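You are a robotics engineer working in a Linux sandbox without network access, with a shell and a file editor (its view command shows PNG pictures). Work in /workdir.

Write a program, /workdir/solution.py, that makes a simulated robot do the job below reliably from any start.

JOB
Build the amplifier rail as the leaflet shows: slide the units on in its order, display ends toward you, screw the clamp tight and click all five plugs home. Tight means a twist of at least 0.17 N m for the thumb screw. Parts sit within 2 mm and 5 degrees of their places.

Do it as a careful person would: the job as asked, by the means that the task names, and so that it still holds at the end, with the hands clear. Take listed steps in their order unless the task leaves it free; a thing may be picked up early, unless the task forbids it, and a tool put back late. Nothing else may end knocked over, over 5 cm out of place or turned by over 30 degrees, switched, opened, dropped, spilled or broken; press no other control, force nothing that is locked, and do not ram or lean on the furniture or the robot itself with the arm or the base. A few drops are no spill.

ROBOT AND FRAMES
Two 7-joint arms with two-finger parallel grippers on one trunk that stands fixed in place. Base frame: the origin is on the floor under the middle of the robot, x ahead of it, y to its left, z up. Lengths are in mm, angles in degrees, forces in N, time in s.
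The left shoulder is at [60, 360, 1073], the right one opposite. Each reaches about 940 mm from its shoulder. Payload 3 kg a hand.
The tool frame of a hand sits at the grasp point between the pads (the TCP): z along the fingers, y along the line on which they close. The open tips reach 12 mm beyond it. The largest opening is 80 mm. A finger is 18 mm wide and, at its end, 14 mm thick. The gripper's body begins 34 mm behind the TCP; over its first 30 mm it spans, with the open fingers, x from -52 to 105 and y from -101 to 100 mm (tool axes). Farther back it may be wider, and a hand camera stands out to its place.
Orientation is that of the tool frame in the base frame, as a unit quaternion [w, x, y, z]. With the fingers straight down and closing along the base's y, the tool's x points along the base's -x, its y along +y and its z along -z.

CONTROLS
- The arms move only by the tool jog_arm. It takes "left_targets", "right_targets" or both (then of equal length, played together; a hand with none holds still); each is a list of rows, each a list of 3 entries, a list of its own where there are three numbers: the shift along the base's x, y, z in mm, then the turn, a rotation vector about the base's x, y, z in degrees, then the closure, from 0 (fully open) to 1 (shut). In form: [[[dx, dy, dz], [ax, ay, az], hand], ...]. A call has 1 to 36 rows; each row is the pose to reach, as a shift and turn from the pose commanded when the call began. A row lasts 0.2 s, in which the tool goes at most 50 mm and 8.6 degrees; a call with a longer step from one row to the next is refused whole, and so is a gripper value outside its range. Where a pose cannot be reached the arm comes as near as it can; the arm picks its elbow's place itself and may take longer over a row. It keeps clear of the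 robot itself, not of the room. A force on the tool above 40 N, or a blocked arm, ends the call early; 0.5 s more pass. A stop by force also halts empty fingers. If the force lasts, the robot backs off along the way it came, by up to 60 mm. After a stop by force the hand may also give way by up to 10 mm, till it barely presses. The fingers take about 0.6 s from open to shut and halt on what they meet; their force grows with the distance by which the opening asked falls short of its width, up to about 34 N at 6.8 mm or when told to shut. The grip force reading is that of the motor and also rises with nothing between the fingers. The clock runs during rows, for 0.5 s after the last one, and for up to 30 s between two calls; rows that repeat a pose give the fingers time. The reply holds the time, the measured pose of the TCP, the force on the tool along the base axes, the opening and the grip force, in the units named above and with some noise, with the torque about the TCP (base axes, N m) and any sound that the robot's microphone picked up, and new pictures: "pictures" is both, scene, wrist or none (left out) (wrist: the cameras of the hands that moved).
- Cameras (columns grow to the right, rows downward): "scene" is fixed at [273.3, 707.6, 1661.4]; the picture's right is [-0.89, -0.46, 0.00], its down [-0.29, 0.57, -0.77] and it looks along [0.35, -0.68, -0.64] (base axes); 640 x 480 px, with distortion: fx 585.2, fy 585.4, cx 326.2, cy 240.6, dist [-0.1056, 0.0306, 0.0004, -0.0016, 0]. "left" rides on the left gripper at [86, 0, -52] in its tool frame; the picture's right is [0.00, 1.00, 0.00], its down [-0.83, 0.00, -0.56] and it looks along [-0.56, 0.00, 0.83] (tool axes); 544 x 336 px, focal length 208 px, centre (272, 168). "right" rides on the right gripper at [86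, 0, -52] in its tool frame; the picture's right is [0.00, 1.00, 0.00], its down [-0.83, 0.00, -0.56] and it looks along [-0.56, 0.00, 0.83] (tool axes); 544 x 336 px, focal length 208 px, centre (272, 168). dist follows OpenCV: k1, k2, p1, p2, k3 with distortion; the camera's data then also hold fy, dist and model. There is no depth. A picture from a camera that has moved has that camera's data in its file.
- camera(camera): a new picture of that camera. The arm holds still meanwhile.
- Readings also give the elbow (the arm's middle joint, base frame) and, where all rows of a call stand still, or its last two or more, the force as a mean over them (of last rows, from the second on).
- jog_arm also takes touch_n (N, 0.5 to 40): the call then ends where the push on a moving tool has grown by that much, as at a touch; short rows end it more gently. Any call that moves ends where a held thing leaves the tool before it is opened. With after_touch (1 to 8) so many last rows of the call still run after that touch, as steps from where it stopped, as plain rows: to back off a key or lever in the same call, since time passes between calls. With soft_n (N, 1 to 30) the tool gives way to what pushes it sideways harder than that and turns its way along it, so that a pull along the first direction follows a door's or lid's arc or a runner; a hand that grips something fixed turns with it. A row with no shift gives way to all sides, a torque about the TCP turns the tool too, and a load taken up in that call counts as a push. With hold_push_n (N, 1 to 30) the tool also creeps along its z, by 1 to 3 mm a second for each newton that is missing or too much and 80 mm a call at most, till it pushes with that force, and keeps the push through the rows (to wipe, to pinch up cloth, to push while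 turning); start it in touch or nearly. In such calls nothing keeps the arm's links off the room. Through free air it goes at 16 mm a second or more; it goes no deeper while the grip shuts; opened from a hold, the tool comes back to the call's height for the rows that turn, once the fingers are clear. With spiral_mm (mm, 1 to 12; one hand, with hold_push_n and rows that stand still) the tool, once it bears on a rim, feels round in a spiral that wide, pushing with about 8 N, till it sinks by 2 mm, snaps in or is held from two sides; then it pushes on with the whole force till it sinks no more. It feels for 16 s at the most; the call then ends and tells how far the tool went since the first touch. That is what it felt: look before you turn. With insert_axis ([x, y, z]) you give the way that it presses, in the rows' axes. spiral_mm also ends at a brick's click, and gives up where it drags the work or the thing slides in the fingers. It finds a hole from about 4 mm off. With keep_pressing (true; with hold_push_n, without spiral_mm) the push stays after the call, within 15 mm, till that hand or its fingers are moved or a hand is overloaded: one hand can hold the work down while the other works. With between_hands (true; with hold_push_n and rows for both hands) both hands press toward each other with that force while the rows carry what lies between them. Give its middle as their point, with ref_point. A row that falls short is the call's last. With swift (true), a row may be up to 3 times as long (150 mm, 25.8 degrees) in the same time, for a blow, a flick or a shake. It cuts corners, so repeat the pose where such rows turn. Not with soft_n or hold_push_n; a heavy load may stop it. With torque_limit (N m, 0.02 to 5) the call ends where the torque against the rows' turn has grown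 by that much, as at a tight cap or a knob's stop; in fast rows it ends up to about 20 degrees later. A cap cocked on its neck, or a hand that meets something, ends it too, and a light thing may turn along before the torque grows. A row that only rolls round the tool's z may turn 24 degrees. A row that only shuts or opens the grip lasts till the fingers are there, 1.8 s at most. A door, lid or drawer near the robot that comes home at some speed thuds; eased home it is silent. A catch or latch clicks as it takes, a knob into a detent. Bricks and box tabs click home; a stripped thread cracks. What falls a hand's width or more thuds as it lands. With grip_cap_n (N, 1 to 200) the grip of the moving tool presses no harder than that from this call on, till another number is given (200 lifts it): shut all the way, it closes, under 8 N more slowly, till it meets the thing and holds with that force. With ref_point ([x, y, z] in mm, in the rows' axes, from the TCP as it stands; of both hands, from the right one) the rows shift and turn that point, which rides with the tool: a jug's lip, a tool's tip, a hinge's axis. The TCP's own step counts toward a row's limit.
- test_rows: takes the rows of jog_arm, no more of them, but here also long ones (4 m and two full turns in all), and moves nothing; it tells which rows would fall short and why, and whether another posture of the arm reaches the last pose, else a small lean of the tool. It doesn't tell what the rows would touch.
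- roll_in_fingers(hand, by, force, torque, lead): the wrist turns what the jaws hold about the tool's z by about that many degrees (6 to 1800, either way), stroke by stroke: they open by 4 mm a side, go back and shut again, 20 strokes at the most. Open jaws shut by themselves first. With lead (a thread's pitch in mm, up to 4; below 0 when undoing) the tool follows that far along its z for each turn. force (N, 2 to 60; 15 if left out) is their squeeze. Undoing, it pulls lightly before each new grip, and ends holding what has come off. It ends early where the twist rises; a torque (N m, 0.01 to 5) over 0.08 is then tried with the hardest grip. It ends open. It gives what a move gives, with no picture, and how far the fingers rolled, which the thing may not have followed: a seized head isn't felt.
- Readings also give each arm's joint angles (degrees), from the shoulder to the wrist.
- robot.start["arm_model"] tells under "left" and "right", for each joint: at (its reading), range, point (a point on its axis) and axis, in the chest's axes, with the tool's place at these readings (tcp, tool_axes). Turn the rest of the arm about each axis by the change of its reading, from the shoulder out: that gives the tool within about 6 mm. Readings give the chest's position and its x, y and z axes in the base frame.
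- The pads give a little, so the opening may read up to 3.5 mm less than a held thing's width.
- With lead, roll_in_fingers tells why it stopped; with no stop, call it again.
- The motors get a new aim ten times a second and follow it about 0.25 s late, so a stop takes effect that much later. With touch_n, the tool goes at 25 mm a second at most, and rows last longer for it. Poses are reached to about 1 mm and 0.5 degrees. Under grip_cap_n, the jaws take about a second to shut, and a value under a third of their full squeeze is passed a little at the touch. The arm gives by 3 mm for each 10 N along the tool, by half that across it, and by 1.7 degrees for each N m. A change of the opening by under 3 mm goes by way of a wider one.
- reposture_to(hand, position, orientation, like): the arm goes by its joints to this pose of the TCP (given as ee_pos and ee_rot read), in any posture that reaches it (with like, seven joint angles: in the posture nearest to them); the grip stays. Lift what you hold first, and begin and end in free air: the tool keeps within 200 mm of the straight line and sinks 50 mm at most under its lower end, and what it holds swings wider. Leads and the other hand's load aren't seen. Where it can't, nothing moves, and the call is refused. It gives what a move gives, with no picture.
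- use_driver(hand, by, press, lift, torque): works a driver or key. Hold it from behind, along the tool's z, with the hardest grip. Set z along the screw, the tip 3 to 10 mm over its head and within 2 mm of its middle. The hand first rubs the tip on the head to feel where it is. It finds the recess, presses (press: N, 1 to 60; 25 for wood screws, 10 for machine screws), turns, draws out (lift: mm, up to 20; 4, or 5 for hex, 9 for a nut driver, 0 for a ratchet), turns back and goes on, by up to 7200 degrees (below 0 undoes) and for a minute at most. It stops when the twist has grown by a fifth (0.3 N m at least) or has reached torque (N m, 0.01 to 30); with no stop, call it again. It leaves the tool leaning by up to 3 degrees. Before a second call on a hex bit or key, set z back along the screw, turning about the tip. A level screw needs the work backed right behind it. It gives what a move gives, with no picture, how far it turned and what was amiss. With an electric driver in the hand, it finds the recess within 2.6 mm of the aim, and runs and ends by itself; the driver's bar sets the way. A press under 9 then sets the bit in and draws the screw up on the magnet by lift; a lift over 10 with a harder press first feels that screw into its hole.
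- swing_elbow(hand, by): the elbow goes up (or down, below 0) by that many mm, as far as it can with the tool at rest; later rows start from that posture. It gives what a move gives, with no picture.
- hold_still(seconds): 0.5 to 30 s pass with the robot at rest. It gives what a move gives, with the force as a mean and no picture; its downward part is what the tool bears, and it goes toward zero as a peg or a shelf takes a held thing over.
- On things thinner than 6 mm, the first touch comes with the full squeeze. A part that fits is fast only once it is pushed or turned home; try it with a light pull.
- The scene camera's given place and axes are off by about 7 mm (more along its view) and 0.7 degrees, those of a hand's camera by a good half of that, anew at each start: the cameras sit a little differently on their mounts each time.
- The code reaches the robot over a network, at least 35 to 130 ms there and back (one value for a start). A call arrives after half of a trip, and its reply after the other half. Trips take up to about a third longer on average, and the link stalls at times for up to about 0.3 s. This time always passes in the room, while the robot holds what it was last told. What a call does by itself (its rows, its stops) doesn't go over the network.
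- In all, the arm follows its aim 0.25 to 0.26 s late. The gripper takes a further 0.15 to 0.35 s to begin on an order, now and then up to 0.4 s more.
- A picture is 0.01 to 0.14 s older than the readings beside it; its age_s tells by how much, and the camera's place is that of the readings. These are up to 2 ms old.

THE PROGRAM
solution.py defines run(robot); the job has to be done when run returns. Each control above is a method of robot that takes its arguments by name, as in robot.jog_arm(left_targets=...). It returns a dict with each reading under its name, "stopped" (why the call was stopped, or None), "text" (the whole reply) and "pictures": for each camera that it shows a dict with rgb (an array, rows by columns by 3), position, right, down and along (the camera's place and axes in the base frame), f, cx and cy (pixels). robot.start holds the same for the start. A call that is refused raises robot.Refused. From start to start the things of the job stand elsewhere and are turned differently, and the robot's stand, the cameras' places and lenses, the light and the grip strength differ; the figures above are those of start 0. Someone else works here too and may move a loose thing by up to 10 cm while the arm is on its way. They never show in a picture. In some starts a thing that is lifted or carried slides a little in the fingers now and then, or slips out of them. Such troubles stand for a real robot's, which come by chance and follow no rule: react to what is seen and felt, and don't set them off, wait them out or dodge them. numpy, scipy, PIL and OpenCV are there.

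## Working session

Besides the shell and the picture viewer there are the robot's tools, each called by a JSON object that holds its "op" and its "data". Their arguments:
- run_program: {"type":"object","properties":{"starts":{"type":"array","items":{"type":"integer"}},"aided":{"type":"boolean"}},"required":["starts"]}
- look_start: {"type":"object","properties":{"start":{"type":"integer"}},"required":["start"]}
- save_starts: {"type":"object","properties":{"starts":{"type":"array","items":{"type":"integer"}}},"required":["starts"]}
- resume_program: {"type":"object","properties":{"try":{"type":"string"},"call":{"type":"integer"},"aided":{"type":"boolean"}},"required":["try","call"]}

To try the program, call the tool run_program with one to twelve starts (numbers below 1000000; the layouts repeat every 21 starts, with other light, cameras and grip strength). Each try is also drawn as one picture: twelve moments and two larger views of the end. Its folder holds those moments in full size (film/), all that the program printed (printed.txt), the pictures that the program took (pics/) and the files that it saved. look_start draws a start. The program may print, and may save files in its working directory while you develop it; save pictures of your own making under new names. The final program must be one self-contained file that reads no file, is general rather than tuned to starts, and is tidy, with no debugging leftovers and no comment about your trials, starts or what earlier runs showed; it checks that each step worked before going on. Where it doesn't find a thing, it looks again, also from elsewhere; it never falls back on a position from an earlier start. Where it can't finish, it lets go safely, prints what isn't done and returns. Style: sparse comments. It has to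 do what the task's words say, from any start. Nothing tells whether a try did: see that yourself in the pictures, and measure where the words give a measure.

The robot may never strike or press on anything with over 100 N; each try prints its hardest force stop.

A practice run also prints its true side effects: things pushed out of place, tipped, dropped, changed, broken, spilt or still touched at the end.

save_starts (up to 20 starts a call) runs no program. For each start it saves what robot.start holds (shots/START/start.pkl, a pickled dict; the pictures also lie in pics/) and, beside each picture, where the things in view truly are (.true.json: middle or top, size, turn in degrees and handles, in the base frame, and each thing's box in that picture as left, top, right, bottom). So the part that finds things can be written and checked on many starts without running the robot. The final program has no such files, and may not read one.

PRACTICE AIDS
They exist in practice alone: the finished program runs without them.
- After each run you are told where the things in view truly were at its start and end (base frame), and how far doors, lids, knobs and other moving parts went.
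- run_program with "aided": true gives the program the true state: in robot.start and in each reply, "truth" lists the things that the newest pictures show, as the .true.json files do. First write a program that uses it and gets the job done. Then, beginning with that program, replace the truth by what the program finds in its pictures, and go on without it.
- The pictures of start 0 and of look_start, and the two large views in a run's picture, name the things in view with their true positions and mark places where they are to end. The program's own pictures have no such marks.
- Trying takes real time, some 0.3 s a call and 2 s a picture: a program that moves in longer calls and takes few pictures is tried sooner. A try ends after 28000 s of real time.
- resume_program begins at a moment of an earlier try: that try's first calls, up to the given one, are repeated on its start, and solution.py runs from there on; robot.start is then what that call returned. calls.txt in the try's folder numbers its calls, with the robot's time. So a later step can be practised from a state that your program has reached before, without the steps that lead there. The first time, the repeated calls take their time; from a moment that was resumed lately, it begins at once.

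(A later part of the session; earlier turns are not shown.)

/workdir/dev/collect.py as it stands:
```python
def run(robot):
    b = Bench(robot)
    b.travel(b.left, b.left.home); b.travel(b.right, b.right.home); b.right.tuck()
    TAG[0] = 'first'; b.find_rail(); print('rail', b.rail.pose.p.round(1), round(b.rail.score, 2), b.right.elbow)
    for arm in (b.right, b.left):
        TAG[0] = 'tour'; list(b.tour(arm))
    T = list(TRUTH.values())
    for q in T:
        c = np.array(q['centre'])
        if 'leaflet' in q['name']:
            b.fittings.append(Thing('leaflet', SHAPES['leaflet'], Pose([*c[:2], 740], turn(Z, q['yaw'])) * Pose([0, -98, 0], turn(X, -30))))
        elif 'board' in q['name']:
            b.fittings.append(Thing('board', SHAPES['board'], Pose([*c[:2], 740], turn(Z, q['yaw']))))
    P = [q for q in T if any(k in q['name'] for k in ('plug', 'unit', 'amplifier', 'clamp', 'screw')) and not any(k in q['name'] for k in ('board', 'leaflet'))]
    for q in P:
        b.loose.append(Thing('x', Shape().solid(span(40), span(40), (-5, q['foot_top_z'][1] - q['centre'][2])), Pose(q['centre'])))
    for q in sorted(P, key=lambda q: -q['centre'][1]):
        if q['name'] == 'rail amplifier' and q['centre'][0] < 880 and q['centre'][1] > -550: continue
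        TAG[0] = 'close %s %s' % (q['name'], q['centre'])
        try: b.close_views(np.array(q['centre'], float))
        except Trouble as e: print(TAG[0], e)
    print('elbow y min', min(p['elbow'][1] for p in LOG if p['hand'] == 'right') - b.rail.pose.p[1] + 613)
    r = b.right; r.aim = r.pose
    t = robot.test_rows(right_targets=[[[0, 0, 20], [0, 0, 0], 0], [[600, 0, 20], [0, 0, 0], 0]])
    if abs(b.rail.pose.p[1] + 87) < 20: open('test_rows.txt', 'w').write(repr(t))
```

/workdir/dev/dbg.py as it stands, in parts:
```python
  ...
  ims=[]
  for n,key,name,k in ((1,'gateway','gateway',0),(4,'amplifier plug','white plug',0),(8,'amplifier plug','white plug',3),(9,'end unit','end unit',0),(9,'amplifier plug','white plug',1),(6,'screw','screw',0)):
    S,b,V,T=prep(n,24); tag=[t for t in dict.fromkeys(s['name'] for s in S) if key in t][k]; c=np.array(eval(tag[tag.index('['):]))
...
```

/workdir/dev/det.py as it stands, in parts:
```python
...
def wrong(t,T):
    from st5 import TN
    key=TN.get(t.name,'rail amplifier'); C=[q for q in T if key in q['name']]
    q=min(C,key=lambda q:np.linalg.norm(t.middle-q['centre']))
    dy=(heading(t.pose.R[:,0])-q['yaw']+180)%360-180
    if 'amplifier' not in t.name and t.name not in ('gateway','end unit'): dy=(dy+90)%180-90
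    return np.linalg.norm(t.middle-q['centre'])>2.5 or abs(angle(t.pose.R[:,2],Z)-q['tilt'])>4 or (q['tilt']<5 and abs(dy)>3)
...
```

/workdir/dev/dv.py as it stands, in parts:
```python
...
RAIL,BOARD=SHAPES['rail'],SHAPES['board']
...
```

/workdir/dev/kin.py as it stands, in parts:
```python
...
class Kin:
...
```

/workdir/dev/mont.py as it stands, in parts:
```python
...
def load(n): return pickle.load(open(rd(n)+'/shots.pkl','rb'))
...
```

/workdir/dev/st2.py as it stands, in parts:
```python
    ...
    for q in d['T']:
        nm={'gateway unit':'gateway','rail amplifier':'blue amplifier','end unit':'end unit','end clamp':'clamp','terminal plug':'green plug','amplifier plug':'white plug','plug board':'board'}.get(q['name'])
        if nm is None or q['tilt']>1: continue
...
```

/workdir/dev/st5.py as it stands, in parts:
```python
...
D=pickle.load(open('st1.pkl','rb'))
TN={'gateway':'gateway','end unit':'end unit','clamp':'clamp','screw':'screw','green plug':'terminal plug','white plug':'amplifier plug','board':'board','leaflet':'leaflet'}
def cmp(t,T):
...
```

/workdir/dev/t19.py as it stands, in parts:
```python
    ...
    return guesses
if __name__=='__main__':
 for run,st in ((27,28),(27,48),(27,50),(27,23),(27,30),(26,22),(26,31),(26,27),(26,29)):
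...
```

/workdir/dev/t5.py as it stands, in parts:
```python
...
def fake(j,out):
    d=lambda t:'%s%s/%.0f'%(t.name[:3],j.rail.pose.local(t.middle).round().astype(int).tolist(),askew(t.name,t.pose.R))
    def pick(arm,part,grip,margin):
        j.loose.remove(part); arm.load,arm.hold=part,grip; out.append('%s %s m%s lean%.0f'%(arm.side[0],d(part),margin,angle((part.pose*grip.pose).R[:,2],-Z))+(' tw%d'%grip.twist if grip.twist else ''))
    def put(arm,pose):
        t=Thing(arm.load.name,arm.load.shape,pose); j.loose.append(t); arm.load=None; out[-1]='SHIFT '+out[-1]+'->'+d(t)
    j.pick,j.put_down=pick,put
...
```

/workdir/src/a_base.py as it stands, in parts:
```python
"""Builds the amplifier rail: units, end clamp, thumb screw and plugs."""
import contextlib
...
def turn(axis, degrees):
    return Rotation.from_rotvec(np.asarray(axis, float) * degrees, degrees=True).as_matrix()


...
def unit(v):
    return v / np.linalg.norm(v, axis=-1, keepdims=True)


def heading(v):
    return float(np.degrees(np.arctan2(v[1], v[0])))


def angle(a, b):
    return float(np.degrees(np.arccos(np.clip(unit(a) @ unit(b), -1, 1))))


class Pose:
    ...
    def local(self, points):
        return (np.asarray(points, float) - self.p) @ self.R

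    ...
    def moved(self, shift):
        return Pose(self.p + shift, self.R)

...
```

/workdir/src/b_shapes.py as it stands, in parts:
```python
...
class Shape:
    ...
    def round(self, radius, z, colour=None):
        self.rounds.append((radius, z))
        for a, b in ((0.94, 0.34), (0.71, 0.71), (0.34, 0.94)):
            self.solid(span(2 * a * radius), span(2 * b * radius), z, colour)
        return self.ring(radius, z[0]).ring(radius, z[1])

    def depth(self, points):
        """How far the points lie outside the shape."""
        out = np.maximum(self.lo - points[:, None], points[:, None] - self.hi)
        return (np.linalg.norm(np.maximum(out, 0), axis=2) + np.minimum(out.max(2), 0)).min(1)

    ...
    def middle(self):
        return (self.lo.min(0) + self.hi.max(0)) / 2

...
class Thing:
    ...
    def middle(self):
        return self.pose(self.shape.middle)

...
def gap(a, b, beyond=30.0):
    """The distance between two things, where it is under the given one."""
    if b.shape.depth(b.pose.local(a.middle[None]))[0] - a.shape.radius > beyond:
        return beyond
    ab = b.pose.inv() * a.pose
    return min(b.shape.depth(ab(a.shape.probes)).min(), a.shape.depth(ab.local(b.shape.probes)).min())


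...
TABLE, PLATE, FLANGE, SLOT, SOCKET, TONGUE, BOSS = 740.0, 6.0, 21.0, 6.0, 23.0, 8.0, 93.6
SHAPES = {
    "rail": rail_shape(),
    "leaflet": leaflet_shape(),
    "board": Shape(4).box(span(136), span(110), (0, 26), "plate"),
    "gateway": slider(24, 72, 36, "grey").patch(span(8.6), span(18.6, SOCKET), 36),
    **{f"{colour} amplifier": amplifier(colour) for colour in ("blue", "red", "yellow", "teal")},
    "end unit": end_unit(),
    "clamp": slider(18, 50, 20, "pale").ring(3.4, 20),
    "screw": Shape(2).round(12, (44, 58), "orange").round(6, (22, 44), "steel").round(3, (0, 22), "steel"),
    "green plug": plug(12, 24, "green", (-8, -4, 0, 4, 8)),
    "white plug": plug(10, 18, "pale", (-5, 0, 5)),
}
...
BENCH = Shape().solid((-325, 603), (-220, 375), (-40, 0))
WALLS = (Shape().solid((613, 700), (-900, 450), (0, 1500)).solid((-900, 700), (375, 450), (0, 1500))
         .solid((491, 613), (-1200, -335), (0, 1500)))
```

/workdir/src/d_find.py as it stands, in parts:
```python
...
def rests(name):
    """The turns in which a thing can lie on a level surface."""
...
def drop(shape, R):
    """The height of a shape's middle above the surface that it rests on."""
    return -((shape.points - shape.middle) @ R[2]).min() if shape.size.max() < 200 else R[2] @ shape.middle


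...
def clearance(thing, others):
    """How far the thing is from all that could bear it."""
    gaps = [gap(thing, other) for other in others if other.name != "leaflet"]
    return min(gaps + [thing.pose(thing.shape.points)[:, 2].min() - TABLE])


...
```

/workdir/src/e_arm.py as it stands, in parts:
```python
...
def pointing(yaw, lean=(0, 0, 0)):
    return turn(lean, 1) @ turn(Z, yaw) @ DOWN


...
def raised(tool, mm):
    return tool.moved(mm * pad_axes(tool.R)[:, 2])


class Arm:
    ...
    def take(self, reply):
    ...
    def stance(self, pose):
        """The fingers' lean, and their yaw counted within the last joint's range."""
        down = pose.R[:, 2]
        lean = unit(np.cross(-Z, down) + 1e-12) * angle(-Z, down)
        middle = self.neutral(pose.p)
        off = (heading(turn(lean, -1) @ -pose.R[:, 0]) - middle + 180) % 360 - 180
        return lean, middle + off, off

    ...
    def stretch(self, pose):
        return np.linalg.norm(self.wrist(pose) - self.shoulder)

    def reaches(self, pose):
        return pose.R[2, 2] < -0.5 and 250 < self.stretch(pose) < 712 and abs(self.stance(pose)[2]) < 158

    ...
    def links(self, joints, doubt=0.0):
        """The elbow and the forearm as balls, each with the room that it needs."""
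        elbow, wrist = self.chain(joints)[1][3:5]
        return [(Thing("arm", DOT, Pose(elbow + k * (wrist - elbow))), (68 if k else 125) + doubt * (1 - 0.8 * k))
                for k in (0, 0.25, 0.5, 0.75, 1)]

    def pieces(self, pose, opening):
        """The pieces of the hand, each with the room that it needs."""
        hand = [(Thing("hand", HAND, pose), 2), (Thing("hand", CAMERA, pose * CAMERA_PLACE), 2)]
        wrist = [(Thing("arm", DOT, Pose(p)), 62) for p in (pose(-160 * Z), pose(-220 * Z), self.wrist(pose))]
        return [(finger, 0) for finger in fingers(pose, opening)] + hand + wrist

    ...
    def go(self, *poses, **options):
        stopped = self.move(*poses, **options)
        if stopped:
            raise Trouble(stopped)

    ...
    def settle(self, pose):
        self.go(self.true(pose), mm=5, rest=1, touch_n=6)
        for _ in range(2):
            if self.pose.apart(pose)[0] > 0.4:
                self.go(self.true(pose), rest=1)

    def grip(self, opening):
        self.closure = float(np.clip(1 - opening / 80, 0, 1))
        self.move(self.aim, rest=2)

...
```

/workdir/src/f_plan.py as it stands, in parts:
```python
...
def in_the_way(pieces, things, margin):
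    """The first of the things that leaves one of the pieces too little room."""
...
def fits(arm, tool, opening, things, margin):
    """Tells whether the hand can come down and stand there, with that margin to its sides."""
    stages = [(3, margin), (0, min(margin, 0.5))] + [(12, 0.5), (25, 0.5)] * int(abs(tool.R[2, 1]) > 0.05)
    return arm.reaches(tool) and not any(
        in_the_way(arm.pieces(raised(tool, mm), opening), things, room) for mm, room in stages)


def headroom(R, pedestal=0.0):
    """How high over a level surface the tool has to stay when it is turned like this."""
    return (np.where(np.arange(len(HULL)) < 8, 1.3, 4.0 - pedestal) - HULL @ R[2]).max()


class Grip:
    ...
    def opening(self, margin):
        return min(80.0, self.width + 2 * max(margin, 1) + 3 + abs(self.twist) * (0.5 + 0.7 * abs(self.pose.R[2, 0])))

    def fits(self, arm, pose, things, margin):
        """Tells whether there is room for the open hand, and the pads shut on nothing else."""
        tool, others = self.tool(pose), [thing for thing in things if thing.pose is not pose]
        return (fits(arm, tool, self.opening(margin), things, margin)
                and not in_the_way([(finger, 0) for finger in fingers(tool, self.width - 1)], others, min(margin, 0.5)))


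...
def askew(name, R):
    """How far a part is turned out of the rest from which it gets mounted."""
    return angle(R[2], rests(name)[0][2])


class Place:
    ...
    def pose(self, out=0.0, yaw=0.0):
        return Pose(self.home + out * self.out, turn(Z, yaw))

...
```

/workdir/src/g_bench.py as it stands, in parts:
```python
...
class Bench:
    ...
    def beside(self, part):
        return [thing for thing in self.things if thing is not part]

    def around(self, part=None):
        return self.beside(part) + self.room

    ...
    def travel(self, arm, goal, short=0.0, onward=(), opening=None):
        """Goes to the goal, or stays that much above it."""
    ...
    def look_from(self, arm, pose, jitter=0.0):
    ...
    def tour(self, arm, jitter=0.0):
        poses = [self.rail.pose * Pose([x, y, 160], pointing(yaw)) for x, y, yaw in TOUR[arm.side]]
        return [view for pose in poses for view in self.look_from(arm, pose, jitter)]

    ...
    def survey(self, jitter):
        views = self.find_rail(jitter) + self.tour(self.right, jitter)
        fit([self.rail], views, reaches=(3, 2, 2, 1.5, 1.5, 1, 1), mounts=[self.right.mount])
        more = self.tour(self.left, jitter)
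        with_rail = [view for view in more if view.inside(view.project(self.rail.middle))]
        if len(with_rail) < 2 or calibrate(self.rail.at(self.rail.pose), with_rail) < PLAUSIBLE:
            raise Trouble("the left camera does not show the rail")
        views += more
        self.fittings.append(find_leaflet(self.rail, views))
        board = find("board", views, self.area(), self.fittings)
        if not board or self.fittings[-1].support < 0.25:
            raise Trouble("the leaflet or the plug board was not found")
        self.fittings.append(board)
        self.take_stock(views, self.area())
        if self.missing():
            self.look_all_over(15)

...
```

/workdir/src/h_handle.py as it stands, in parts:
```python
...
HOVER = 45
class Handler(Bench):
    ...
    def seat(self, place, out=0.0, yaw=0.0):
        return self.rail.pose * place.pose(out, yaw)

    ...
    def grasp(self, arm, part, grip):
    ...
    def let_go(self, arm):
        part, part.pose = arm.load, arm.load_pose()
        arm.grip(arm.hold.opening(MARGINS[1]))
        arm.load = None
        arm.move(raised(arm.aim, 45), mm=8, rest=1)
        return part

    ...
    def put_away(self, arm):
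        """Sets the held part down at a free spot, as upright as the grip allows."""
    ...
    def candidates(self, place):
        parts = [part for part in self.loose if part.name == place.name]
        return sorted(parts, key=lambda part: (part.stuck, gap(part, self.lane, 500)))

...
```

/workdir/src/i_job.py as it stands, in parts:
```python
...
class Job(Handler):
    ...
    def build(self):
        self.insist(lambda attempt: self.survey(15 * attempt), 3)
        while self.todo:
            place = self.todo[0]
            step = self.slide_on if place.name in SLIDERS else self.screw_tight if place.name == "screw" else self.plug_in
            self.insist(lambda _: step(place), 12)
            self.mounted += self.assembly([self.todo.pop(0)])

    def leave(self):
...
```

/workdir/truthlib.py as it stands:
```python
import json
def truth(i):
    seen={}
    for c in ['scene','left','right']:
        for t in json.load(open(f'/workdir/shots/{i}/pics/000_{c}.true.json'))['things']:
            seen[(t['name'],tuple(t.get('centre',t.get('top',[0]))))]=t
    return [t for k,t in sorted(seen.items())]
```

```bash
cd /workdir/dev; cat > sim.py <<'E'
"""whole job on the kinematic stand-in, with perception replaced by the truth: sim.py layout[:seed] ..."""
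from kin import *
import time
NOM={0:(725,-37),1:(725,-37),2:(775,-37),3:(725,-87),4:(775,-37),5:(725,-87),6:(725,-37),7:(725,-37),8:(775,-37),9:(725,-137),10:(725,-87),11:(775,-137),12:(725,-87),13:(725,-137),14:(725,-37),15:(725,-87),16:(775,-87),17:(775,-37),18:(775,-87),19:(725,-137)}
NAMES={'amplifier plug':'white plug','end clamp':'clamp','end unit':'end unit','gateway unit':'gateway','terminal plug':'green plug','thumb screw':'screw','plug board':'board'}
def lying(name,xy,R,z=TABLE): 
    sh=SHAPES[name]; return Thing(name,sh,Pose(np.r_[xy,z+drop(sh,R)]-R@sh.middle,R))
def world(n,rng):
    rail=Thing('rail',RAIL,Pose([*NOM[n],740],turn(Z,-90))); amps=list(rng.permutation([k for k in SHAPES if 'amplifier' in k])); out=[]; board=lying('board',(715,104),turn(Z,-100))
    for t in truthlib.truth(n):
        if 'leaflet' in t['name'] or t['name']=='mounting rail': continue
        name=str(amps.pop()) if t['name']=='rail amplifier' else NAMES[t['name']]
        R=turn(Z,t['yaw'])
        if name=='screw': R=turn(Z,t['yaw']+180*rng.integers(2))@rests(name)[0]
        elif t['tilt']>45: R=R@(turn(Y,90) if t['centre'][2]%746%740<8 else turn(X,90))
        th=lying(name,t['centre'][:2],R)
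        if name=='board': board=th; continue
        if name!='screw' and t['tilt']<45: th.pose.p[2]=t['foot_top_z'][0]
        elif name!='screw': th.pose.p[2]+=t['centre'][2]-th.middle[2]
        out.append(th)
    R=rail.pose.R@turn(Z,rng.uniform(-7,7))@rests('leaflet')[0]
    leaf=lying('leaflet',rail.pose([rng.uniform(20,135),rng.uniform(205,220),0])[:2],R)
    return rail,leaf,board,out
class Sim(Job):
    def __init__(s,n,seed):
        s.rng=np.random.default_rng(seed*100+n); s.seed=seed; super().__init__(Kin(n)); s.w=world(n,s.rng); s.out=[]; s.longest=0; s.t=time.time(); s.worst=99
        s.robot.watch=s.watch
        for a in (s.left,s.right): a.holding=(lambda a: lambda: bool(a.load))(a)
    def watch(s,k,q,p):
        s.longest=max(s.longest,time.time()-s.t)
        if s.room and s.robot.calls%2:
            a=getattr(s,k); m=min(t.shape.depth(t.pose.local([b.pose.p]))[0]-r for b,r in a.links(q) for t in s.room[1:]+[s.w[1]]); s.worst=min(s.worst,m)
        s.t=time.time()
    def d(s,t): return '%s%s/%.0f'%(t.name[:3],s.rail.pose.local(t.middle).round().astype(int).tolist(),askew(t.name,t.pose.R))
    def look(s,arm): return None
    def align(s,v): pass
    def check_hold(s,arm): pass
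    def survey(s,j):
        s.travel(s.left,s.left.home)
        for x,y,yaw in ((600,-220,0),(690,-70,-70),(690,-180,80)): s.look_from(s.right,Pose([x,y,TABLE+165],pointing(yaw)))
        rail,leaf,board,parts=s.w; s.rail,s.fittings,s.right.home=rail,[rail],rail.pose*Pose([350,-90,190],pointing(90)); s.room=[Thing("bench",BENCH,rail.pose),Thing("walls",WALLS,rail.pose)]
        n=len(s.tour(s.right)),len(s.tour(s.left)); s.fittings+=[leaf,board]; s.loose=parts
        if n!=(7,6): s.out.append('TOUR %s'%(n,))
        for p in parts:
            if clearance(p,s.beside(p))<-3: s.out.append('(overlap %s)'%s.d(p))
        if s.seed>=10:
            for p in s.rng.choice(parts,3,replace=False):
                for _ in range(100):
                    t=lying(p.name,p.middle[:2]+s.rng.uniform(-70,70,2),turn(Z,s.rng.uniform(0,360))@(rests(p.name)[s.rng.integers(len(rests(p.name)))]))
                    l=rail.pose.local(t.middle)
                    if min(gap(t,o) for o in s.beside(p))>1 and -300<l[0]<560 and -190<l[1]<150: p.pose=t.pose; break
    def hover(s,arm,part,grip,margin):
        tool=grip.tool(part.pose); s.travel(arm,raised(tool,HOVER),onward=[tool],opening=grip.opening(margin))
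    def pick(s,arm,part,grip,margin):
        s.out.append('%s %s m%s lean%.0f'%(arm.side[0],s.d(part),margin,angle((part.pose*grip.pose).R[:,2],-Z))+(' tw%d'%grip.twist if grip.twist else ''))
        s.hover(arm,part,grip,margin); s.grasp(arm,part,grip); arm.opening=s.robot.w[arm.side]=grip.width; arm.closure=1-grip.width/80; arm.go(arm.aim.moved(15*Z))
    def put_down(s,arm,pose):
        super().put_down(arm,pose); s.loose[-1].pose=pose; s.out[-1]='SHIFT '+s.out[-1]+'->'+s.d(s.loose[-1])
    def confirm(s,place,out=0): return 0.
    def set_on(s,place,yaw): s.right.settle(s.seat(place,place.length,yaw)*s.right.hold.pose)
    def slide(s,place): s.right.go(s.right.aim.moved(-place.length*s.rail.pose.R[:,0]))
    def plug_in(s,place):
        yaw,_=s.take(place); s.right.go(s.seat(place,0,yaw)*s.right.hold.pose); s.let_go(s.right)
    def stand_screw(s,place):
        yaw,_=s.take(place); s.right.go(s.seat(place,6,yaw)*s.right.hold.pose); s.let_go(s.right)
    def insist(s,step,tries):
        for attempt in range(3):
            try: return step(0)
            except Trouble as e:
                s.out.append('!!%s'%e)
                for a in (s.left,s.right):
                    if a.load: s.put_away(a)
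                if 'gripped' in str(e): break
        s.out.append('FAIL'); s.loose=[p for p in s.loose if [p]!=s.candidates(s.todo[0])[:1]]
if __name__=='__main__':
  for a in sys.argv[1:]:
    n,seed=(list(map(int,a.split(':')))+[0])[:2]; j=Sim(n,seed); t0=time.time(); j.build(); j.leave()
    print(a,'%.0fs longest %.0fs sim %.0fs tucks %d links %.0f |'%(time.time()-t0,j.longest,j.robot.clock,j.robot.tucks,j.worst),' | '.join(o for o in j.out if not (o.startswith('r ') and ' m3 ' in o)),flush=True)
E
export OMP_NUM_THREADS=1 OPENBLAS_NUM_THREADS=1; (timeout 570 python sim.py 0 1 2 3 4 5 6 7 8 9 > /tmp/a.txt 2>&1 &); timeout 560 python sim.py 10 11 12 13 14 15 16 17 18 19 2>&1; sleep 10; cat /tmp/a.txt
```

```text
10 21s longest 1s sim 572s tucks 2 links 48 | SHIFT r whi[44, 0, 20]/0 m3 lean0->whi[165, -150, 12]/0 | SHIFT r yel[98, 63, 19]/0 m3 lean0->yel[315, 45, 19]/0 | SHIFT r whi[16, 77, 12]/0 m3 lean15->whi[-225, -150, 12]/0 | SHIFT r scr[-105, -160, 9]/0 m3 lean0->scr[75, -150, 9]/0 | SHIFT r whi[-88, -79, 12]/0 m3 lean0->whi[-105, -150, 12]/0
11 57s longest 36s sim 550s tucks 3 links 25 | SHIFT r scr[-63, -188, 9]/0 m3 lean0->scr[-225, -150, 9]/0 | SHIFT r whi[-93, -74, 12]/0 m1.5 lean15 tw-30->whi[-225, -150, 12]/0 | SHIFT l gre[-273, -20, 12]/0 m3 lean0->gre[-225, -150, 12]/0
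12 35s longest 6s sim 611s tucks 4 links 41 | SHIFT r gre[-33, 89, 12]/0 m1.5 lean30->gre[-180, -150, 12]/0 | SHIFT r red[355, 143, 19]/0 m3 lean45->red[255, -120, 19]/0 | SHIFT l scr[-282, -99, 9]/0 m3 lean0->scr[-30, -135, 9]/0 | SHIFT r whi[-112, -93, 12]/0 m3 lean0->whi[-75, -150, 12]/0 | SHIFT l whi[-236, 27, 12]/0 m3 lean0->whi[-75, -150, 12]/0
13 32s longest 7s sim 611s tucks 2 links 20 | SHIFT r whi[140, -33, 18]/0 m3 lean15->whi[-105, -150, 12]/0 | SHIFT r whi[54, 33, 18]/0 m3 lean15->whi[-195, -150, 12]/0 | SHIFT r yel[94, 74, 19]/0 m3 lean0->yel[300, 60, 19]/0 | SHIFT r whi[225, 11, 5]/90 m3 lean45->whi[-139, -10, 38]/0 | SHIFT r blu[493, -113, 19]/0 m3 lean0->blu[450, -120, 19]/0 | SHIFT l scr[-208, 90, 9]/0 m1.5 lean35 tw-15->scr[180, -150, 9]/0
14 90s longest 14s sim 568s tucks 2 links 19 | (overlap tea[43, -23, 19]/0) | SHIFT r tea[43, -23, 19]/0 m3 lean40->tea[45, -150, 19]/0 | SHIFT r whi[-47, 10, 12]/0 m3 lean0->whi[390, -150, 12]/0 | SHIFT r whi[195, 110, 12]/0 m3 lean30->whi[300, -150, 12]/0 | SHIFT r blu[325, 75, 19]/0 m3 lean0->blu[255, -75, 19]/0 | !!the screw cannot be gripped where it lies | FAIL | SHIFT l gre[-224, 23, 6]/90 m3 lean0->gre[0, -150, 6]/90 | SHIFT l gre[0, -150, 6]/90 m3 lean45->gre[-155, -64, 38]/0
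15 24s longest 2s sim 625s tucks 1 links 51 | SHIFT r whi[-14, 67, 5]/90 m1.5 lean0->whi[-180, -150, 5]/90 | SHIFT r whi[102, -122, 12]/0 m3 lean0->whi[360, -135, 12]/0 | SHIFT r scr[-78, -102, 9]/0 m3 lean0->scr[-90, -150, 9]/0 | SHIFT r blu[106, -83, 19]/0 m3 lean0->blu[315, 45, 19]/0 | SHIFT l whi[-180, -150, 5]/90 m3 lean45->whi[-139, -10, 38]/0 | SHIFT l gre[-237, 81, 12]/0 m3 lean0->gre[-225, -150, 12]/0
16 18s longest 3s sim 467s tucks 1 links 33 | SHIFT r scr[254, -13, 9]/0 m3 lean0->scr[375, -105, 9]/0 | SHIFT r end[425, 94, 18]/0 m3 lean15->end[420, -15, 18]/0 | SHIFT l whi[-184, 65, 12]/0 m3 lean15->whi[-30, -150, 12]/0 | !!the white plug cannot be gripped where it lies | FAIL
17 18s longest 1s sim 564s tucks 2 links 20 | SHIFT l red[36, -71, 19]/0 m3 lean0->red[-15, -150, 19]/0 | SHIFT l gre[-41, 58, 12]/0 m3 lean22->gre[165, -150, 12]/0 | SHIFT r scr[-164, -144, 9]/0 m3 lean0->scr[15, -150, 9]/0 | SHIFT l whi[-110, 79, 12]/0 m3 lean22->whi[15, -150, 12]/0 | SHIFT l whi[-222, 2, 12]/0 m3 lean0->whi[-120, -150, 12]/0
18 32s longest 3s sim 683s tucks 3 links 15 | SHIFT r blu[45, 67, 19]/0 m3 lean15->blu[375, -15, 19]/0 | SHIFT r whi[103, -86, 12]/0 m3 lean0->whi[-180, -150, 12]/0 | SHIFT r whi[-56, -20, 5]/90 m1.5 lean0 tw30->whi[0, -150, 5]/90 | SHIFT r gre[-48, -88, 12]/0 m3 lean0->gre[-45, -105, 12]/0 | SHIFT r end[301, 73, 18]/0 m3 lean0->end[300, 0, 18]/0 | SHIFT l scr[-172, 82, 9]/0 m3 lean30->scr[105, -150, 9]/0 | SHIFT r whi[0, -150, 5]/90 m3 lean45->whi[-139, -10, 38]/0 | SHIFT l whi[-102, 92, 12]/0 m3 lean35->whi[45, -150, 12]/0
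19 29s longest 2s sim 653s tucks 2 links 22 | (overlap scr[-58, 66, 9]/0) | SHIFT r gre[-42, 16, 12]/0 m3 lean0->gre[0, -150, 12]/0 | SHIFT r whi[23, 94, 5]/90 m1.5 lean22 tw15->whi[105, -150, 5]/90 | SHIFT r scr[-58, 66, 9]/0 m3 lean0->scr[-120, -150, 9]/0 | SHIFT l whi[-61, -79, 12]/0 m3 lean0->whi[-45, -105, 12]/0 | SHIFT r whi[105, -150, 5]/90 m3 lean0->whi[105, -150, 5]/90 | SHIFT r whi[105, -150, 5]/90 m3 lean45->whi[-139, -10, 38]/0 | SHIFT l whi[-217, 25, 12]/0 m3 lean0->whi[-135, -150, 12]/0
0 28s longest 5s sim 736s tucks 3 links 14 | SHIFT r yel[158, 76, 19]/0 m3 lean30->yel[165, -150, 19]/0 | SHIFT l gre[-29, 83, 12]/0 m3 lean15->gre[-60, -150, 12]/0 | SHIFT r whi[-41, 46, 12]/0 m3 lean15->whi[405, 45, 12]/0 | SHIFT r whi[14, -100, 5]/90 m3 lean0->whi[30, -150, 5]/90 | SHIFT r end[355, 183, 18]/0 m1.5 lean30 tw-15->end[375, -45, 18]/0 | SHIFT l whi[30, -150, 5]/90 m3 lean0->whi[30, -150, 5]/90 | SHIFT r whi[30, -150, 5]/90 m3 lean45->whi[-139, -10, 38]/0 | SHIFT l whi[-147, 77, 12]/0 m3 lean0->whi[-150, -150, 12]/0 | SHIFT l whi[-215, 84, 12]/0 m3 lean0->whi[-180, -150, 12]/0
1 24s longest 2s sim 622s tucks 2 links 20 | SHIFT r whi[90, 37, 18]/0 m3 lean15->whi[-45, -150, 12]/0 | SHIFT r whi[77, 81, 12]/0 m3 lean0->whi[285, -135, 12]/0 | SHIFT l gre[-68, 93, 12]/0 m3 lean15->gre[-105, -135, 12]/0 | SHIFT r blu[262, -20, 19]/0 m3 lean0->blu[270, 60, 19]/0 | SHIFT l scr[-199, -138, 9]/0 m3 lean0->scr[-195, -150, 9]/0 | SHIFT l whi[-237, -51, 12]/0 m3 lean0->whi[-195, -150, 12]/0
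Traceback (most recent call last):
  File "/workdir/dev/sim.py", line 77, in <module>
    n,seed=(list(map(int,a.split(':')))+[0])[:2]; j=Sim(n,seed); t0=time.time(); j.build(); j.leave()
                                                    ~~~^^^^^^^^
  File "/workdir/dev/sim.py", line 26, in __init__
    s.rng=np.random.default_rng(seed*100+n); s.seed=seed; super().__init__(Kin(n)); s.w=world(n,s.rng); s.out=[]; s.longest=0; s.t=time.time(); s.worst=99
                                                                                        ~~~~~^^^^^^^^^
  File "/workdir/dev/sim.py", line 12, in world
    name=str(amps.pop()) if t['name']=='rail amplifier' else NAMES[t['name']]
                                                             ~~~~~^^^^^^^^^^^
KeyError: 'blue work shorts'
```

```bash
cd /workdir/dev; python - <<'E'
import sys; sys.path.insert(0,'/workdir')
import truthlib
known={'amplifier plug','end clamp','end unit','gateway unit','terminal plug','thumb screw','plug board','rail amplifier','amplifier rail leaflet'}
for n in range(20):
    for t in truthlib.truth(n):
        if t['name'] not in known: print(n,{k:t[k] for k in t if k!='box'})
for n in (14,16):
    print(n,[(t['name'][:9],t['centre'],t['yaw'],t['tilt']) for t in truthlib.truth(n)])
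E
python - <<'E'
import cv2,numpy as np
ims=[cv2.imread(f'/workdir/shots/{n}/pics/000_scene.png') for n in (14,16)]
cv2.imwrite('/workdir/v/a.png',np.hstack(ims))
E
```

```text
2 {'name': 'blue work shorts', 'centre': [723.0, 665.0, 743.0], 'corners': [[964.0, 860.0, 751.0], [485.0, 982.0, 746.0], [485.0, 348.0, 746.0], [965.0, 467.0, 747.0]], 'top_z': 758.0}
4 {'name': 'door', 'centre': [-1.0, -566.0, 999.0], 'handles': [[-328.0, -496.0, 1100.0]], 'moves': 'turns', 'axis': [0.0, 0.0, -1.0], 'pivot': [392.0, -542.0, 1000.0], 'now': 0.0, 'shut_open': [0.0, 100.0]}
14 [('amplifier', [602.0, 185.0, 752.0], -68.0, 0), ('amplifier', [643.0, -23.0, 752.0], -54.0, 0), ('amplifier', [735.0, 10.0, 752.0], -128.0, 0), ('amplifier', [835.0, -232.0, 752.0], -62.0, 0), ('end clamp', [766.0, -294.0, 750.0], 25.0, 0), ('end unit', [776.0, -478.0, 758.0], 142.0, 0), ('gateway u', [632.0, -238.0, 758.0], 128.0, 0), ('plug boar', [661.0, 118.0, 753.0], -82.0, 0), ('rail ampl', [655.0, -461.0, 759.0], 137.0, 0), ('rail ampl', [672.0, -376.0, 759.0], -87.0, 0), ('rail ampl', [702.0, -80.0, 759.0], -148.0, 0), ('rail ampl', [800.0, -362.0, 759.0], 110.0, 0), ('terminal ', [748.0, 187.0, 746.0], 26.0, 90), ('thumb scr', [741.0, -174.0, 754.0], -151.0, 78)]
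16 [('amplifier', [588.0, -145.0, 752.0], 26.0, 0), ('amplifier', [635.0, -23.0, 752.0], -118.0, 0), ('amplifier', [840.0, 97.0, 752.0], -25.0, 0), ('amplifier', [864.0, 31.0, 745.0], 47.0, 90), ('end clamp', [636.0, -203.0, 750.0], -89.0, 0), ('end unit', [869.0, -512.0, 758.0], -165.0, 0), ('gateway u', [776.0, -452.0, 758.0], -66.0, 0), ('plug boar', [751.0, 61.0, 753.0], -90.0, 0), ('rail ampl', [574.0, -419.0, 759.0], -115.0, 0), ('rail ampl', [592.0, -83.0, 759.0], -118.0, 0), ('rail ampl', [625.0, -535.0, 759.0], 24.0, 0), ('rail ampl', [651.0, -280.0, 759.0], 160.0, 0), ('terminal ', [649.0, 175.0, 752.0], 41.0, 0), ('thumb scr', [762.0, -341.0, 748.0], -52.0, 78)]
```

View /workdir/v/a.png

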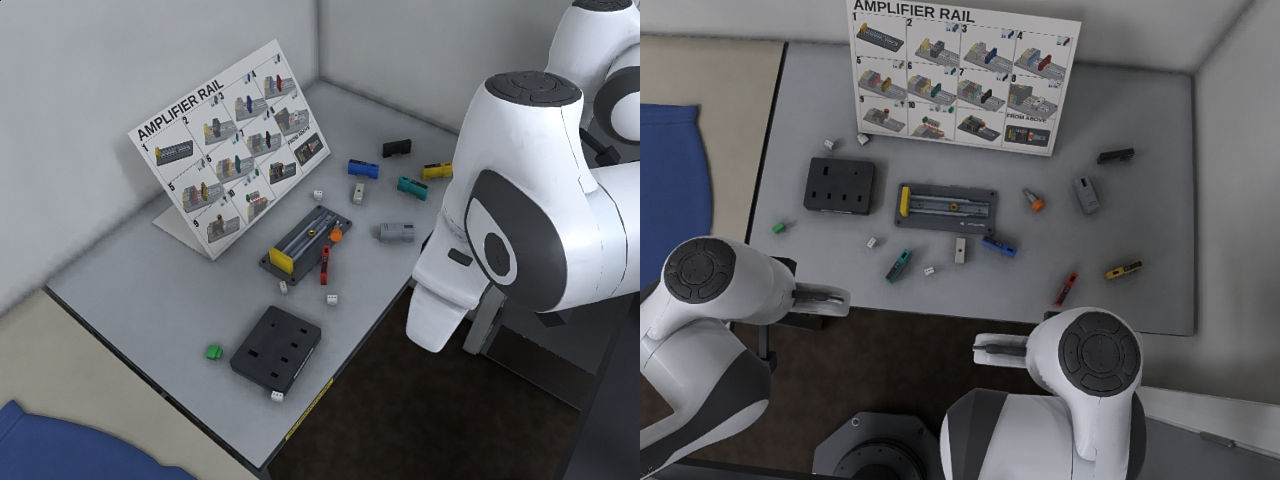

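```bash
cd /workdir/dev; sed -i "s/14:(725,-37)/14:(775,-37)/; s/if 'leaflet' in t\['name'\] or t\['name'\]=='mounting rail': continue/if t['name'] not in NAMES and t['name']!='rail amplifier': continue/" sim.py; export OMP_NUM_THREADS=1 OPENBLAS_NUM_THREADS=1; (timeout 400 python sim.py 2 3 4 5 6 7 8 9 14 > /tmp/a.txt 2>&1 &); cat > t21.py <<'E'
from sim import *
def why(j,part,margin=0.5):
    print(j.d(part),'leaflet',j.rail.pose.local(j.fittings[1].pose.p).round(),'gap',gap(part,j.fittings[1],200))
    for ways in (grips,twisted_grips):
      G=ways(part)
      for arm in (j.left,j.right):
        c=Counter()
        for g in G:
            tool=g.tool(part.pose); th=j.around(part)+[part]*bool(g.twist)
            if not arm.reaches(tool): c['reach']+=1; continue
            b=in_the_way(arm.pieces(tool,g.opening(margin)),th,.5)
            if b: c[b.name]+=1
            elif not g.fits(arm,part.pose,th,margin): c['fits']+=1
            else: c['ok lean%d'%angle(tool.R[:,2],-Z)]+=1
        print(' ',ways.__name__,arm.side,len(G),dict(c))
if __name__=='__main__':
  for seed in (0,1,2):
    j=Sim(16,seed); j.survey(0); part=min(j.loose,key=lambda p:np.linalg.norm(j.rail.pose.local(p.middle)[:2]-[-118,89])); why(j,part)
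E
python t21.py; sleep 200; cat /tmp/a.txt
```

```text
whi[-118, 89, 5]/90 leaflet [ 52. 129.   0.] gap 42.078170748923064
  grips left 144 {'reach': 144}
  grips right 144 {'reach': 144}
  twisted_grips left 576 {'reach': 574, 'board': 2}
  twisted_grips right 576 {'reach': 576}
whi[-118, 89, 5]/90 leaflet [ 88. 129.   0.] gap 1.8343960095586982
  grips left 144 {'reach': 144}
  grips right 144 {'reach': 144}
  twisted_grips left 576 {'reach': 574, 'leaflet': 2}
  twisted_grips right 576 {'reach': 576}
whi[-118, 89, 5]/90 leaflet [ 85. 129.   0.] gap 32.973445878957996
  grips left 144 {'reach': 144}
  grips right 144 {'reach': 144}
  twisted_grips left 576 {'reach': 574, 'board': 2}
  twisted_grips right 576 {'reach': 576}
2 26s longest 5s sim 656s tucks 2 links 16 | (overlap scr[-72, -117, 9]/0) | SHIFT r whi[137, -30, 18]/0 m3 lean0->whi[420, -135, 12]/0 | SHIFT r end[191, 63, 18]/0 m3 lean0->end[255, 0, 18]/0 | SHIFT r yel[115, -93, 19]/0 m3 lean0->yel[135, -150, 19]/0 | SHIFT r whi[-2, 85, 12]/0 m1.5 lean30 tw15->whi[435, 30, 12]/0 | SHIFT l scr[-72, -117, 9]/0 m3 lean0->scr[75, -150, 9]/0 | SHIFT l whi[-111, 77, 12]/0 m3 lean15->whi[0, -150, 12]/0 | SHIFT l gre[-255, -11, 12]/0 m3 lean0->gre[0, -150, 12]/0
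3 32s longest 7s sim 473s tucks 2 links 18 | SHIFT r whi[27, -37, 18]/0 m3 lean22->whi[-105, -150, 12]/0 | SHIFT r red[114, -86, 19]/0 m3 lean0->red[105, -150, 19]/0 | !!the screw cannot be gripped where it lies | FAIL | SHIFT l whi[-159, 82, 12]/0 m3 lean15->whi[-165, -150, 12]/0
4 23s longest 1s sim 555s tucks 2 links 15 | SHIFT r whi[95, -59, 12]/0 m3 lean0->whi[450, 45, 12]/0 | SHIFT l whi[-55, 31, 12]/0 m3 lean15->whi[-225, -150, 12]/0 | SHIFT r scr[-91, -151, 9]/0 m3 lean0->scr[60, -150, 9]/0 | SHIFT r gre[-150, -96, 12]/0 m3 lean0->gre[-120, -150, 12]/0
5 26s longest 1s sim 611s tucks 4 links 18 | SHIFT r gre[133, -1, 27]/0 m3 lean0->gre[15, -150, 12]/0 | SHIFT r scr[198, 49, 9]/0 m3 lean15->scr[345, 45, 9]/0 | SHIFT r tea[400, 215, 19]/0 m3 lean45->tea[330, -90, 19]/0 | SHIFT l whi[-143, 87, 12]/0 m3 lean15->whi[-120, -150, 12]/0 | SHIFT l whi[-243, 39, 12]/0 m3 lean0->whi[-225, -150, 12]/0
6 28s longest 4s sim 598s tucks 3 links 16 | (overlap scr[125, 35, 9]/0) | SHIFT r scr[125, 35, 9]/0 m1.5 lean0->scr[-75, -150, 9]/0 | SHIFT r whi[132, -82, 5]/90 m3 lean0->whi[120, -150, 5]/90 | SHIFT r whi[-81, 91, 12]/0 m3 lean35->whi[-30, -135, 12]/0 | SHIFT r whi[120, -150, 5]/90 m3 lean45->whi[-139, -10, 38]/0 | SHIFT l whi[-225, 18, 12]/0 m3 lean0->whi[-60, -150, 12]/0
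7 27s longest 3s sim 704s tucks 5 links 16 | SHIFT r whi[44, -31, 18]/0 m3 lean0->whi[240, -150, 12]/0 | SHIFT r end[166, -67, 18]/0 m3 lean0->end[420, -60, 18]/0 | SHIFT r whi[31, 72, 12]/0 m3 lean0->whi[450, -150, 12]/0 | SHIFT r whi[-63, -88, 5]/90 m1.5 lean0 tw-15->whi[-225, -150, 5]/90 | SHIFT r cla[156, 76, 10]/0 m3 lean30->cla[270, 45, 10]/0 | SHIFT r whi[-225, -150, 5]/90 m3 lean45->whi[-108, 10, 38]/0 | SHIFT r gre[-68, -142, 12]/90 m3 lean0->gre[-75, -150, 6]/90 | SHIFT l gre[-75, -150, 6]/90 m3 lean35->gre[-108, 10, 38]/0
8 31s longest 6s sim 624s tucks 3 links 17 | SHIFT r scr[14, -114, 9]/0 m3 lean0->scr[-30, -150, 9]/0 | SHIFT r gat[121, 61, 18]/0 m3 lean15->gat[300, -60, 18]/0 | SHIFT r end[356, 166, 18]/0 m1.5 lean40 tw-45->end[360, 0, 18]/0 | SHIFT l whi[-159, -87, 5]/90 m3 lean0->whi[-120, -150, 5]/90 | SHIFT l whi[-120, -150, 5]/90 m3 lean45->whi[-128, 19, 38]/0 | SHIFT l whi[-128, 19, 38]/0 m3 lean0->whi[-75, -120, 12]/0
```

```bash
cd /workdir/dev; export OMP_NUM_THREADS=1 OPENBLAS_NUM_THREADS=1; cat > t22.py <<'E'
from t21 import *
j=Sim(16,0); j.survey(0); part=min(j.loose,key=lambda p:np.linalg.norm(j.rail.pose.local(p.middle)[:2]-[-118,89]))
print(part.pose.R.round(2))
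for ways in (grips,twisted_grips):
    best={}
    for g in ways(part):
        t=g.tool(part.pose); k=(g.width,round(angle(t.R[:,2],-Z)),g.twist); s=j.left.stretch(t)
        if k not in best or s<best[k][0]: best[k]=(round(s),round(heading(t.R[:,2])),round(j.left.stance(t)[2]))
    print({k:v for k,v in sorted(best.items()) if v[0]<745})
for lean in (0,20,30,40,50,60):
    u=unit((part.middle-j.left.shoulder)*[1,1,0]); R=pointing(heading(u),np.cross(u,Z)*lean); print(lean,j.left.stretch(Pose(part.middle,R)).round(),headroom(R).round(1),headroom(R@turn(Z,180)).round(1))
j=Sim(3,0); j.survey(0); why(j,next(p for p in j.loose if p.name=='screw'))
E
python t22.py; tail -2 /tmp/a.txt; python - <<'E'
import cv2,numpy as np
im=cv2.imread('/workdir/shots/16/pics/000_scene.png')[100:230,150:300]
cv2.imwrite('/workdir/v/a.png',cv2.resize(im,None,fx=5,fy=5,interpolation=cv2.INTER_CUBIC))
E
```

```text
[[ 0.   -0.73  0.68]
 [ 0.    0.68  0.73]
 [-1.    0.    0.  ]]
{}
{(np.float64(18.0), 22, -30): (740, 17, -96), (np.float64(18.0), 30, -30): (728, 17, -96), (np.float64(18.0), 30, -15): (743, 32, 99), (np.float64(18.0), 35, -30): (722, 17, -96), (np.float64(18.0), 35, -15): (739, 32, -81), (np.float64(18.0), 40, -30): (717, 17, -96), (np.float64(18.0), 40, -15): (735, 32, -81), (np.float64(18.0), 45, -30): (713, 17, -96), (np.float64(18.0), 45, -15): (733, 32, -81), (np.float64(18.0), 50, -30): (710, 17, -96), (np.float64(18.0), 50, -15): (731, 32, -81)}
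0 790.0 13.3 13.3
20 734.0 15.7 15.7
30 716.0 16.2 16.2
40 706.0 29.6 16.3
50 704.0 47.5 15.9
60 712.0 66.0 26.9
scr[-48, 65, 9]/0 leaflet [ 33. 126.   0.] gap 41.16001658812714
  grips left 364 {'reach': 345, 'rail': 11, 'leaflet': 8}
  grips right 364 {'reach': 364}
  twisted_grips left 1568 {'reach': 1390, 'rail': 175, 'leaflet': 3}
  twisted_grips right 1568 {'reach': 1040, 'rail': 507, 'leaflet': 21}
8 31s longest 6s sim 624s tucks 3 links 17 | SHIFT r scr[14, -114, 9]/0 m3 lean0->scr[-30, -150, 9]/0 | SHIFT r gat[121, 61, 18]/0 m3 lean15->gat[300, -60, 18]/0 | SHIFT r end[356, 166, 18]/0 m1.5 lean40 tw-45->end[360, 0, 18]/0 | SHIFT l whi[-159, -87, 5]/90 m3 lean0->whi[-120, -150, 5]/90 | SHIFT l whi[-120, -150, 5]/90 m3 lean45->whi[-128, 19, 38]/0 | SHIFT l whi[-128, 19, 38]/0 m3 lean0->whi[-75, -120, 12]/0
9 28s longest 4s sim 601s tucks 2 links 16 | SHIFT r scr[120, 56, 9]/0 m0.5 lean0->scr[-75, -120, 9]/0 | SHIFT r end[173, -79, 18]/0 m3 lean0->end[165, -150, 18]/0 | SHIFT r whi[48, 46, 18]/0 m3 lean0->whi[-195, -150, 12]/0 | SHIFT r whi[199, 29, 12]/0 m3 lean0->whi[390, 15, 12]/0 | SHIFT r whi[-44, 14, 5]/90 m1.5 lean15->whi[375, -135, 5]/90 | SHIFT r whi[375, -135, 5]/90 m3 lean45->whi[-126, 14, 38]/0
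```

View /workdir/v/a.png

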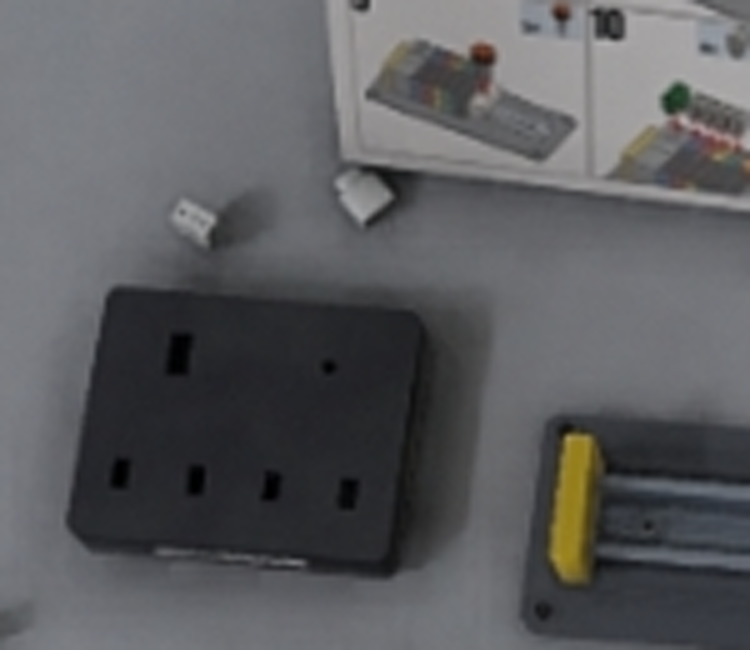

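```bash
cd /workdir/dev; export OMP_NUM_THREADS=1 OPENBLAS_NUM_THREADS=1; ls /tmp/stock*.pk; cat > t23.py <<'E'
from sim import *
for n in range(11):
    try: T=[Thing(a,SHAPES[a],Pose(p,R)) for a,p,R in pickle.load(open('/tmp/stock%d.pk'%n,'rb'))]
    except OSError: continue
    print(n,'leaflet',T[0].pose.local(T[1].pose.p).round(),round(heading(T[1].pose.R[:,0])+90))
    for t in truthlib.truth(n):
        if t.get('tilt',0)>20 and t['name'] in NAMES:
            m=min((x for x in T if x.name==NAMES[t['name']]),key=lambda x:np.linalg.norm(x.middle-t['centre']))
            print('  ',t['name'],t['centre'],t['yaw'],t['tilt'],(m.middle-t['centre']).round(),'axes',[(round(heading(m.pose.R[:,k])),round(m.pose.R[2,k],1)) for k in range(3)])
E
python t23.py
```

```text
/tmp/stock1.pk
/tmp/stock10.pk
/tmp/stock3.pk
/tmp/stock4.pk
/tmp/stock5.pk
/tmp/stock6.pk
/tmp/stock8.pk
/tmp/stock9.pk
1 leaflet [ 38. 130.  -0.] -1
   thumb screw [587.0, 162.0, 748.0] -74.0 78 [ 1. -1.  1.] axes [(-161, np.float64(-1.0)), (-71, np.float64(-0.0)), (-161, np.float64(0.2))]
3 leaflet [ 74. 115.  -0.] 1
   thumb screw [790.0, -39.0, 748.0] -72.0 78 [1. 0. 1.] axes [(-160, np.float64(-1.0)), (-70, np.float64(-0.0)), (-160, np.float64(0.2))]
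4 leaflet [131.  81.  -0.] -5
   thumb screw [624.0, 54.0, 748.0] 147.0 78 [-1. -0.  1.] axes [(59, np.float64(-1.0)), (149, np.float64(0.0)), (59, np.float64(0.2))]
5 leaflet [ 21. 133.  -0.] -1
   thumb screw [774.0, -285.0, 748.0] 60.0 78 [-2. -1.  1.] axes [(-32, np.float64(-1.0)), (58, np.float64(-0.0)), (-32, np.float64(0.2))]
6 leaflet [106. 129.  -0.] -1
   amplifier plug [643.0, -169.0, 745.0] 3.0 90 [-0. -0. -0.] axes [(16, np.float64(-1.0)), (-87, np.float64(-0.0)), (-177, np.float64(-0.0))]
   thumb screw [760.0, -162.0, 755.0] 147.0 78 [-1. -0. -0.] axes [(58, np.float64(-1.0)), (148, np.float64(0.0)), (58, np.float64(0.2))]
8 leaflet [ 88. 127.  -0.] 3
   amplifier plug [688.0, 122.0, 745.0] -15.0 90 [ 0. -0.  0.] axes [(-143, np.float64(-1.0)), (-76, np.float64(0.0)), (-166, np.float64(0.0))]
   thumb screw [661.0, -51.0, 749.0] -146.0 78 [ 1. -0. -0.] axes [(147, np.float64(-1.0)), (-123, np.float64(0.0)), (147, np.float64(0.2))]
9 leaflet [126. 126.  -0.] 3
   amplifier plug [739.0, -93.0, 745.0] -75.0 90 [0. 1. 0.] axes [(99, np.float64(1.0)), (-171, np.float64(-0.0)), (-81, np.float64(0.0))]
   thumb screw [781.0, -257.0, 751.0] 120.0 86 [ 0.  0. -0.] axes [(29, np.float64(-1.0)), (119, np.float64(0.0)), (29, np.float64(0.1))]
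10 leaflet [ 96. 137.  -0.] -2
   thumb screw [565.0, 18.0, 748.0] 56.0 78 [-0.  0.  1.] axes [(-31, np.float64(-1.0)), (59, np.float64(-0.0)), (-31, np.float64(0.2))]
```

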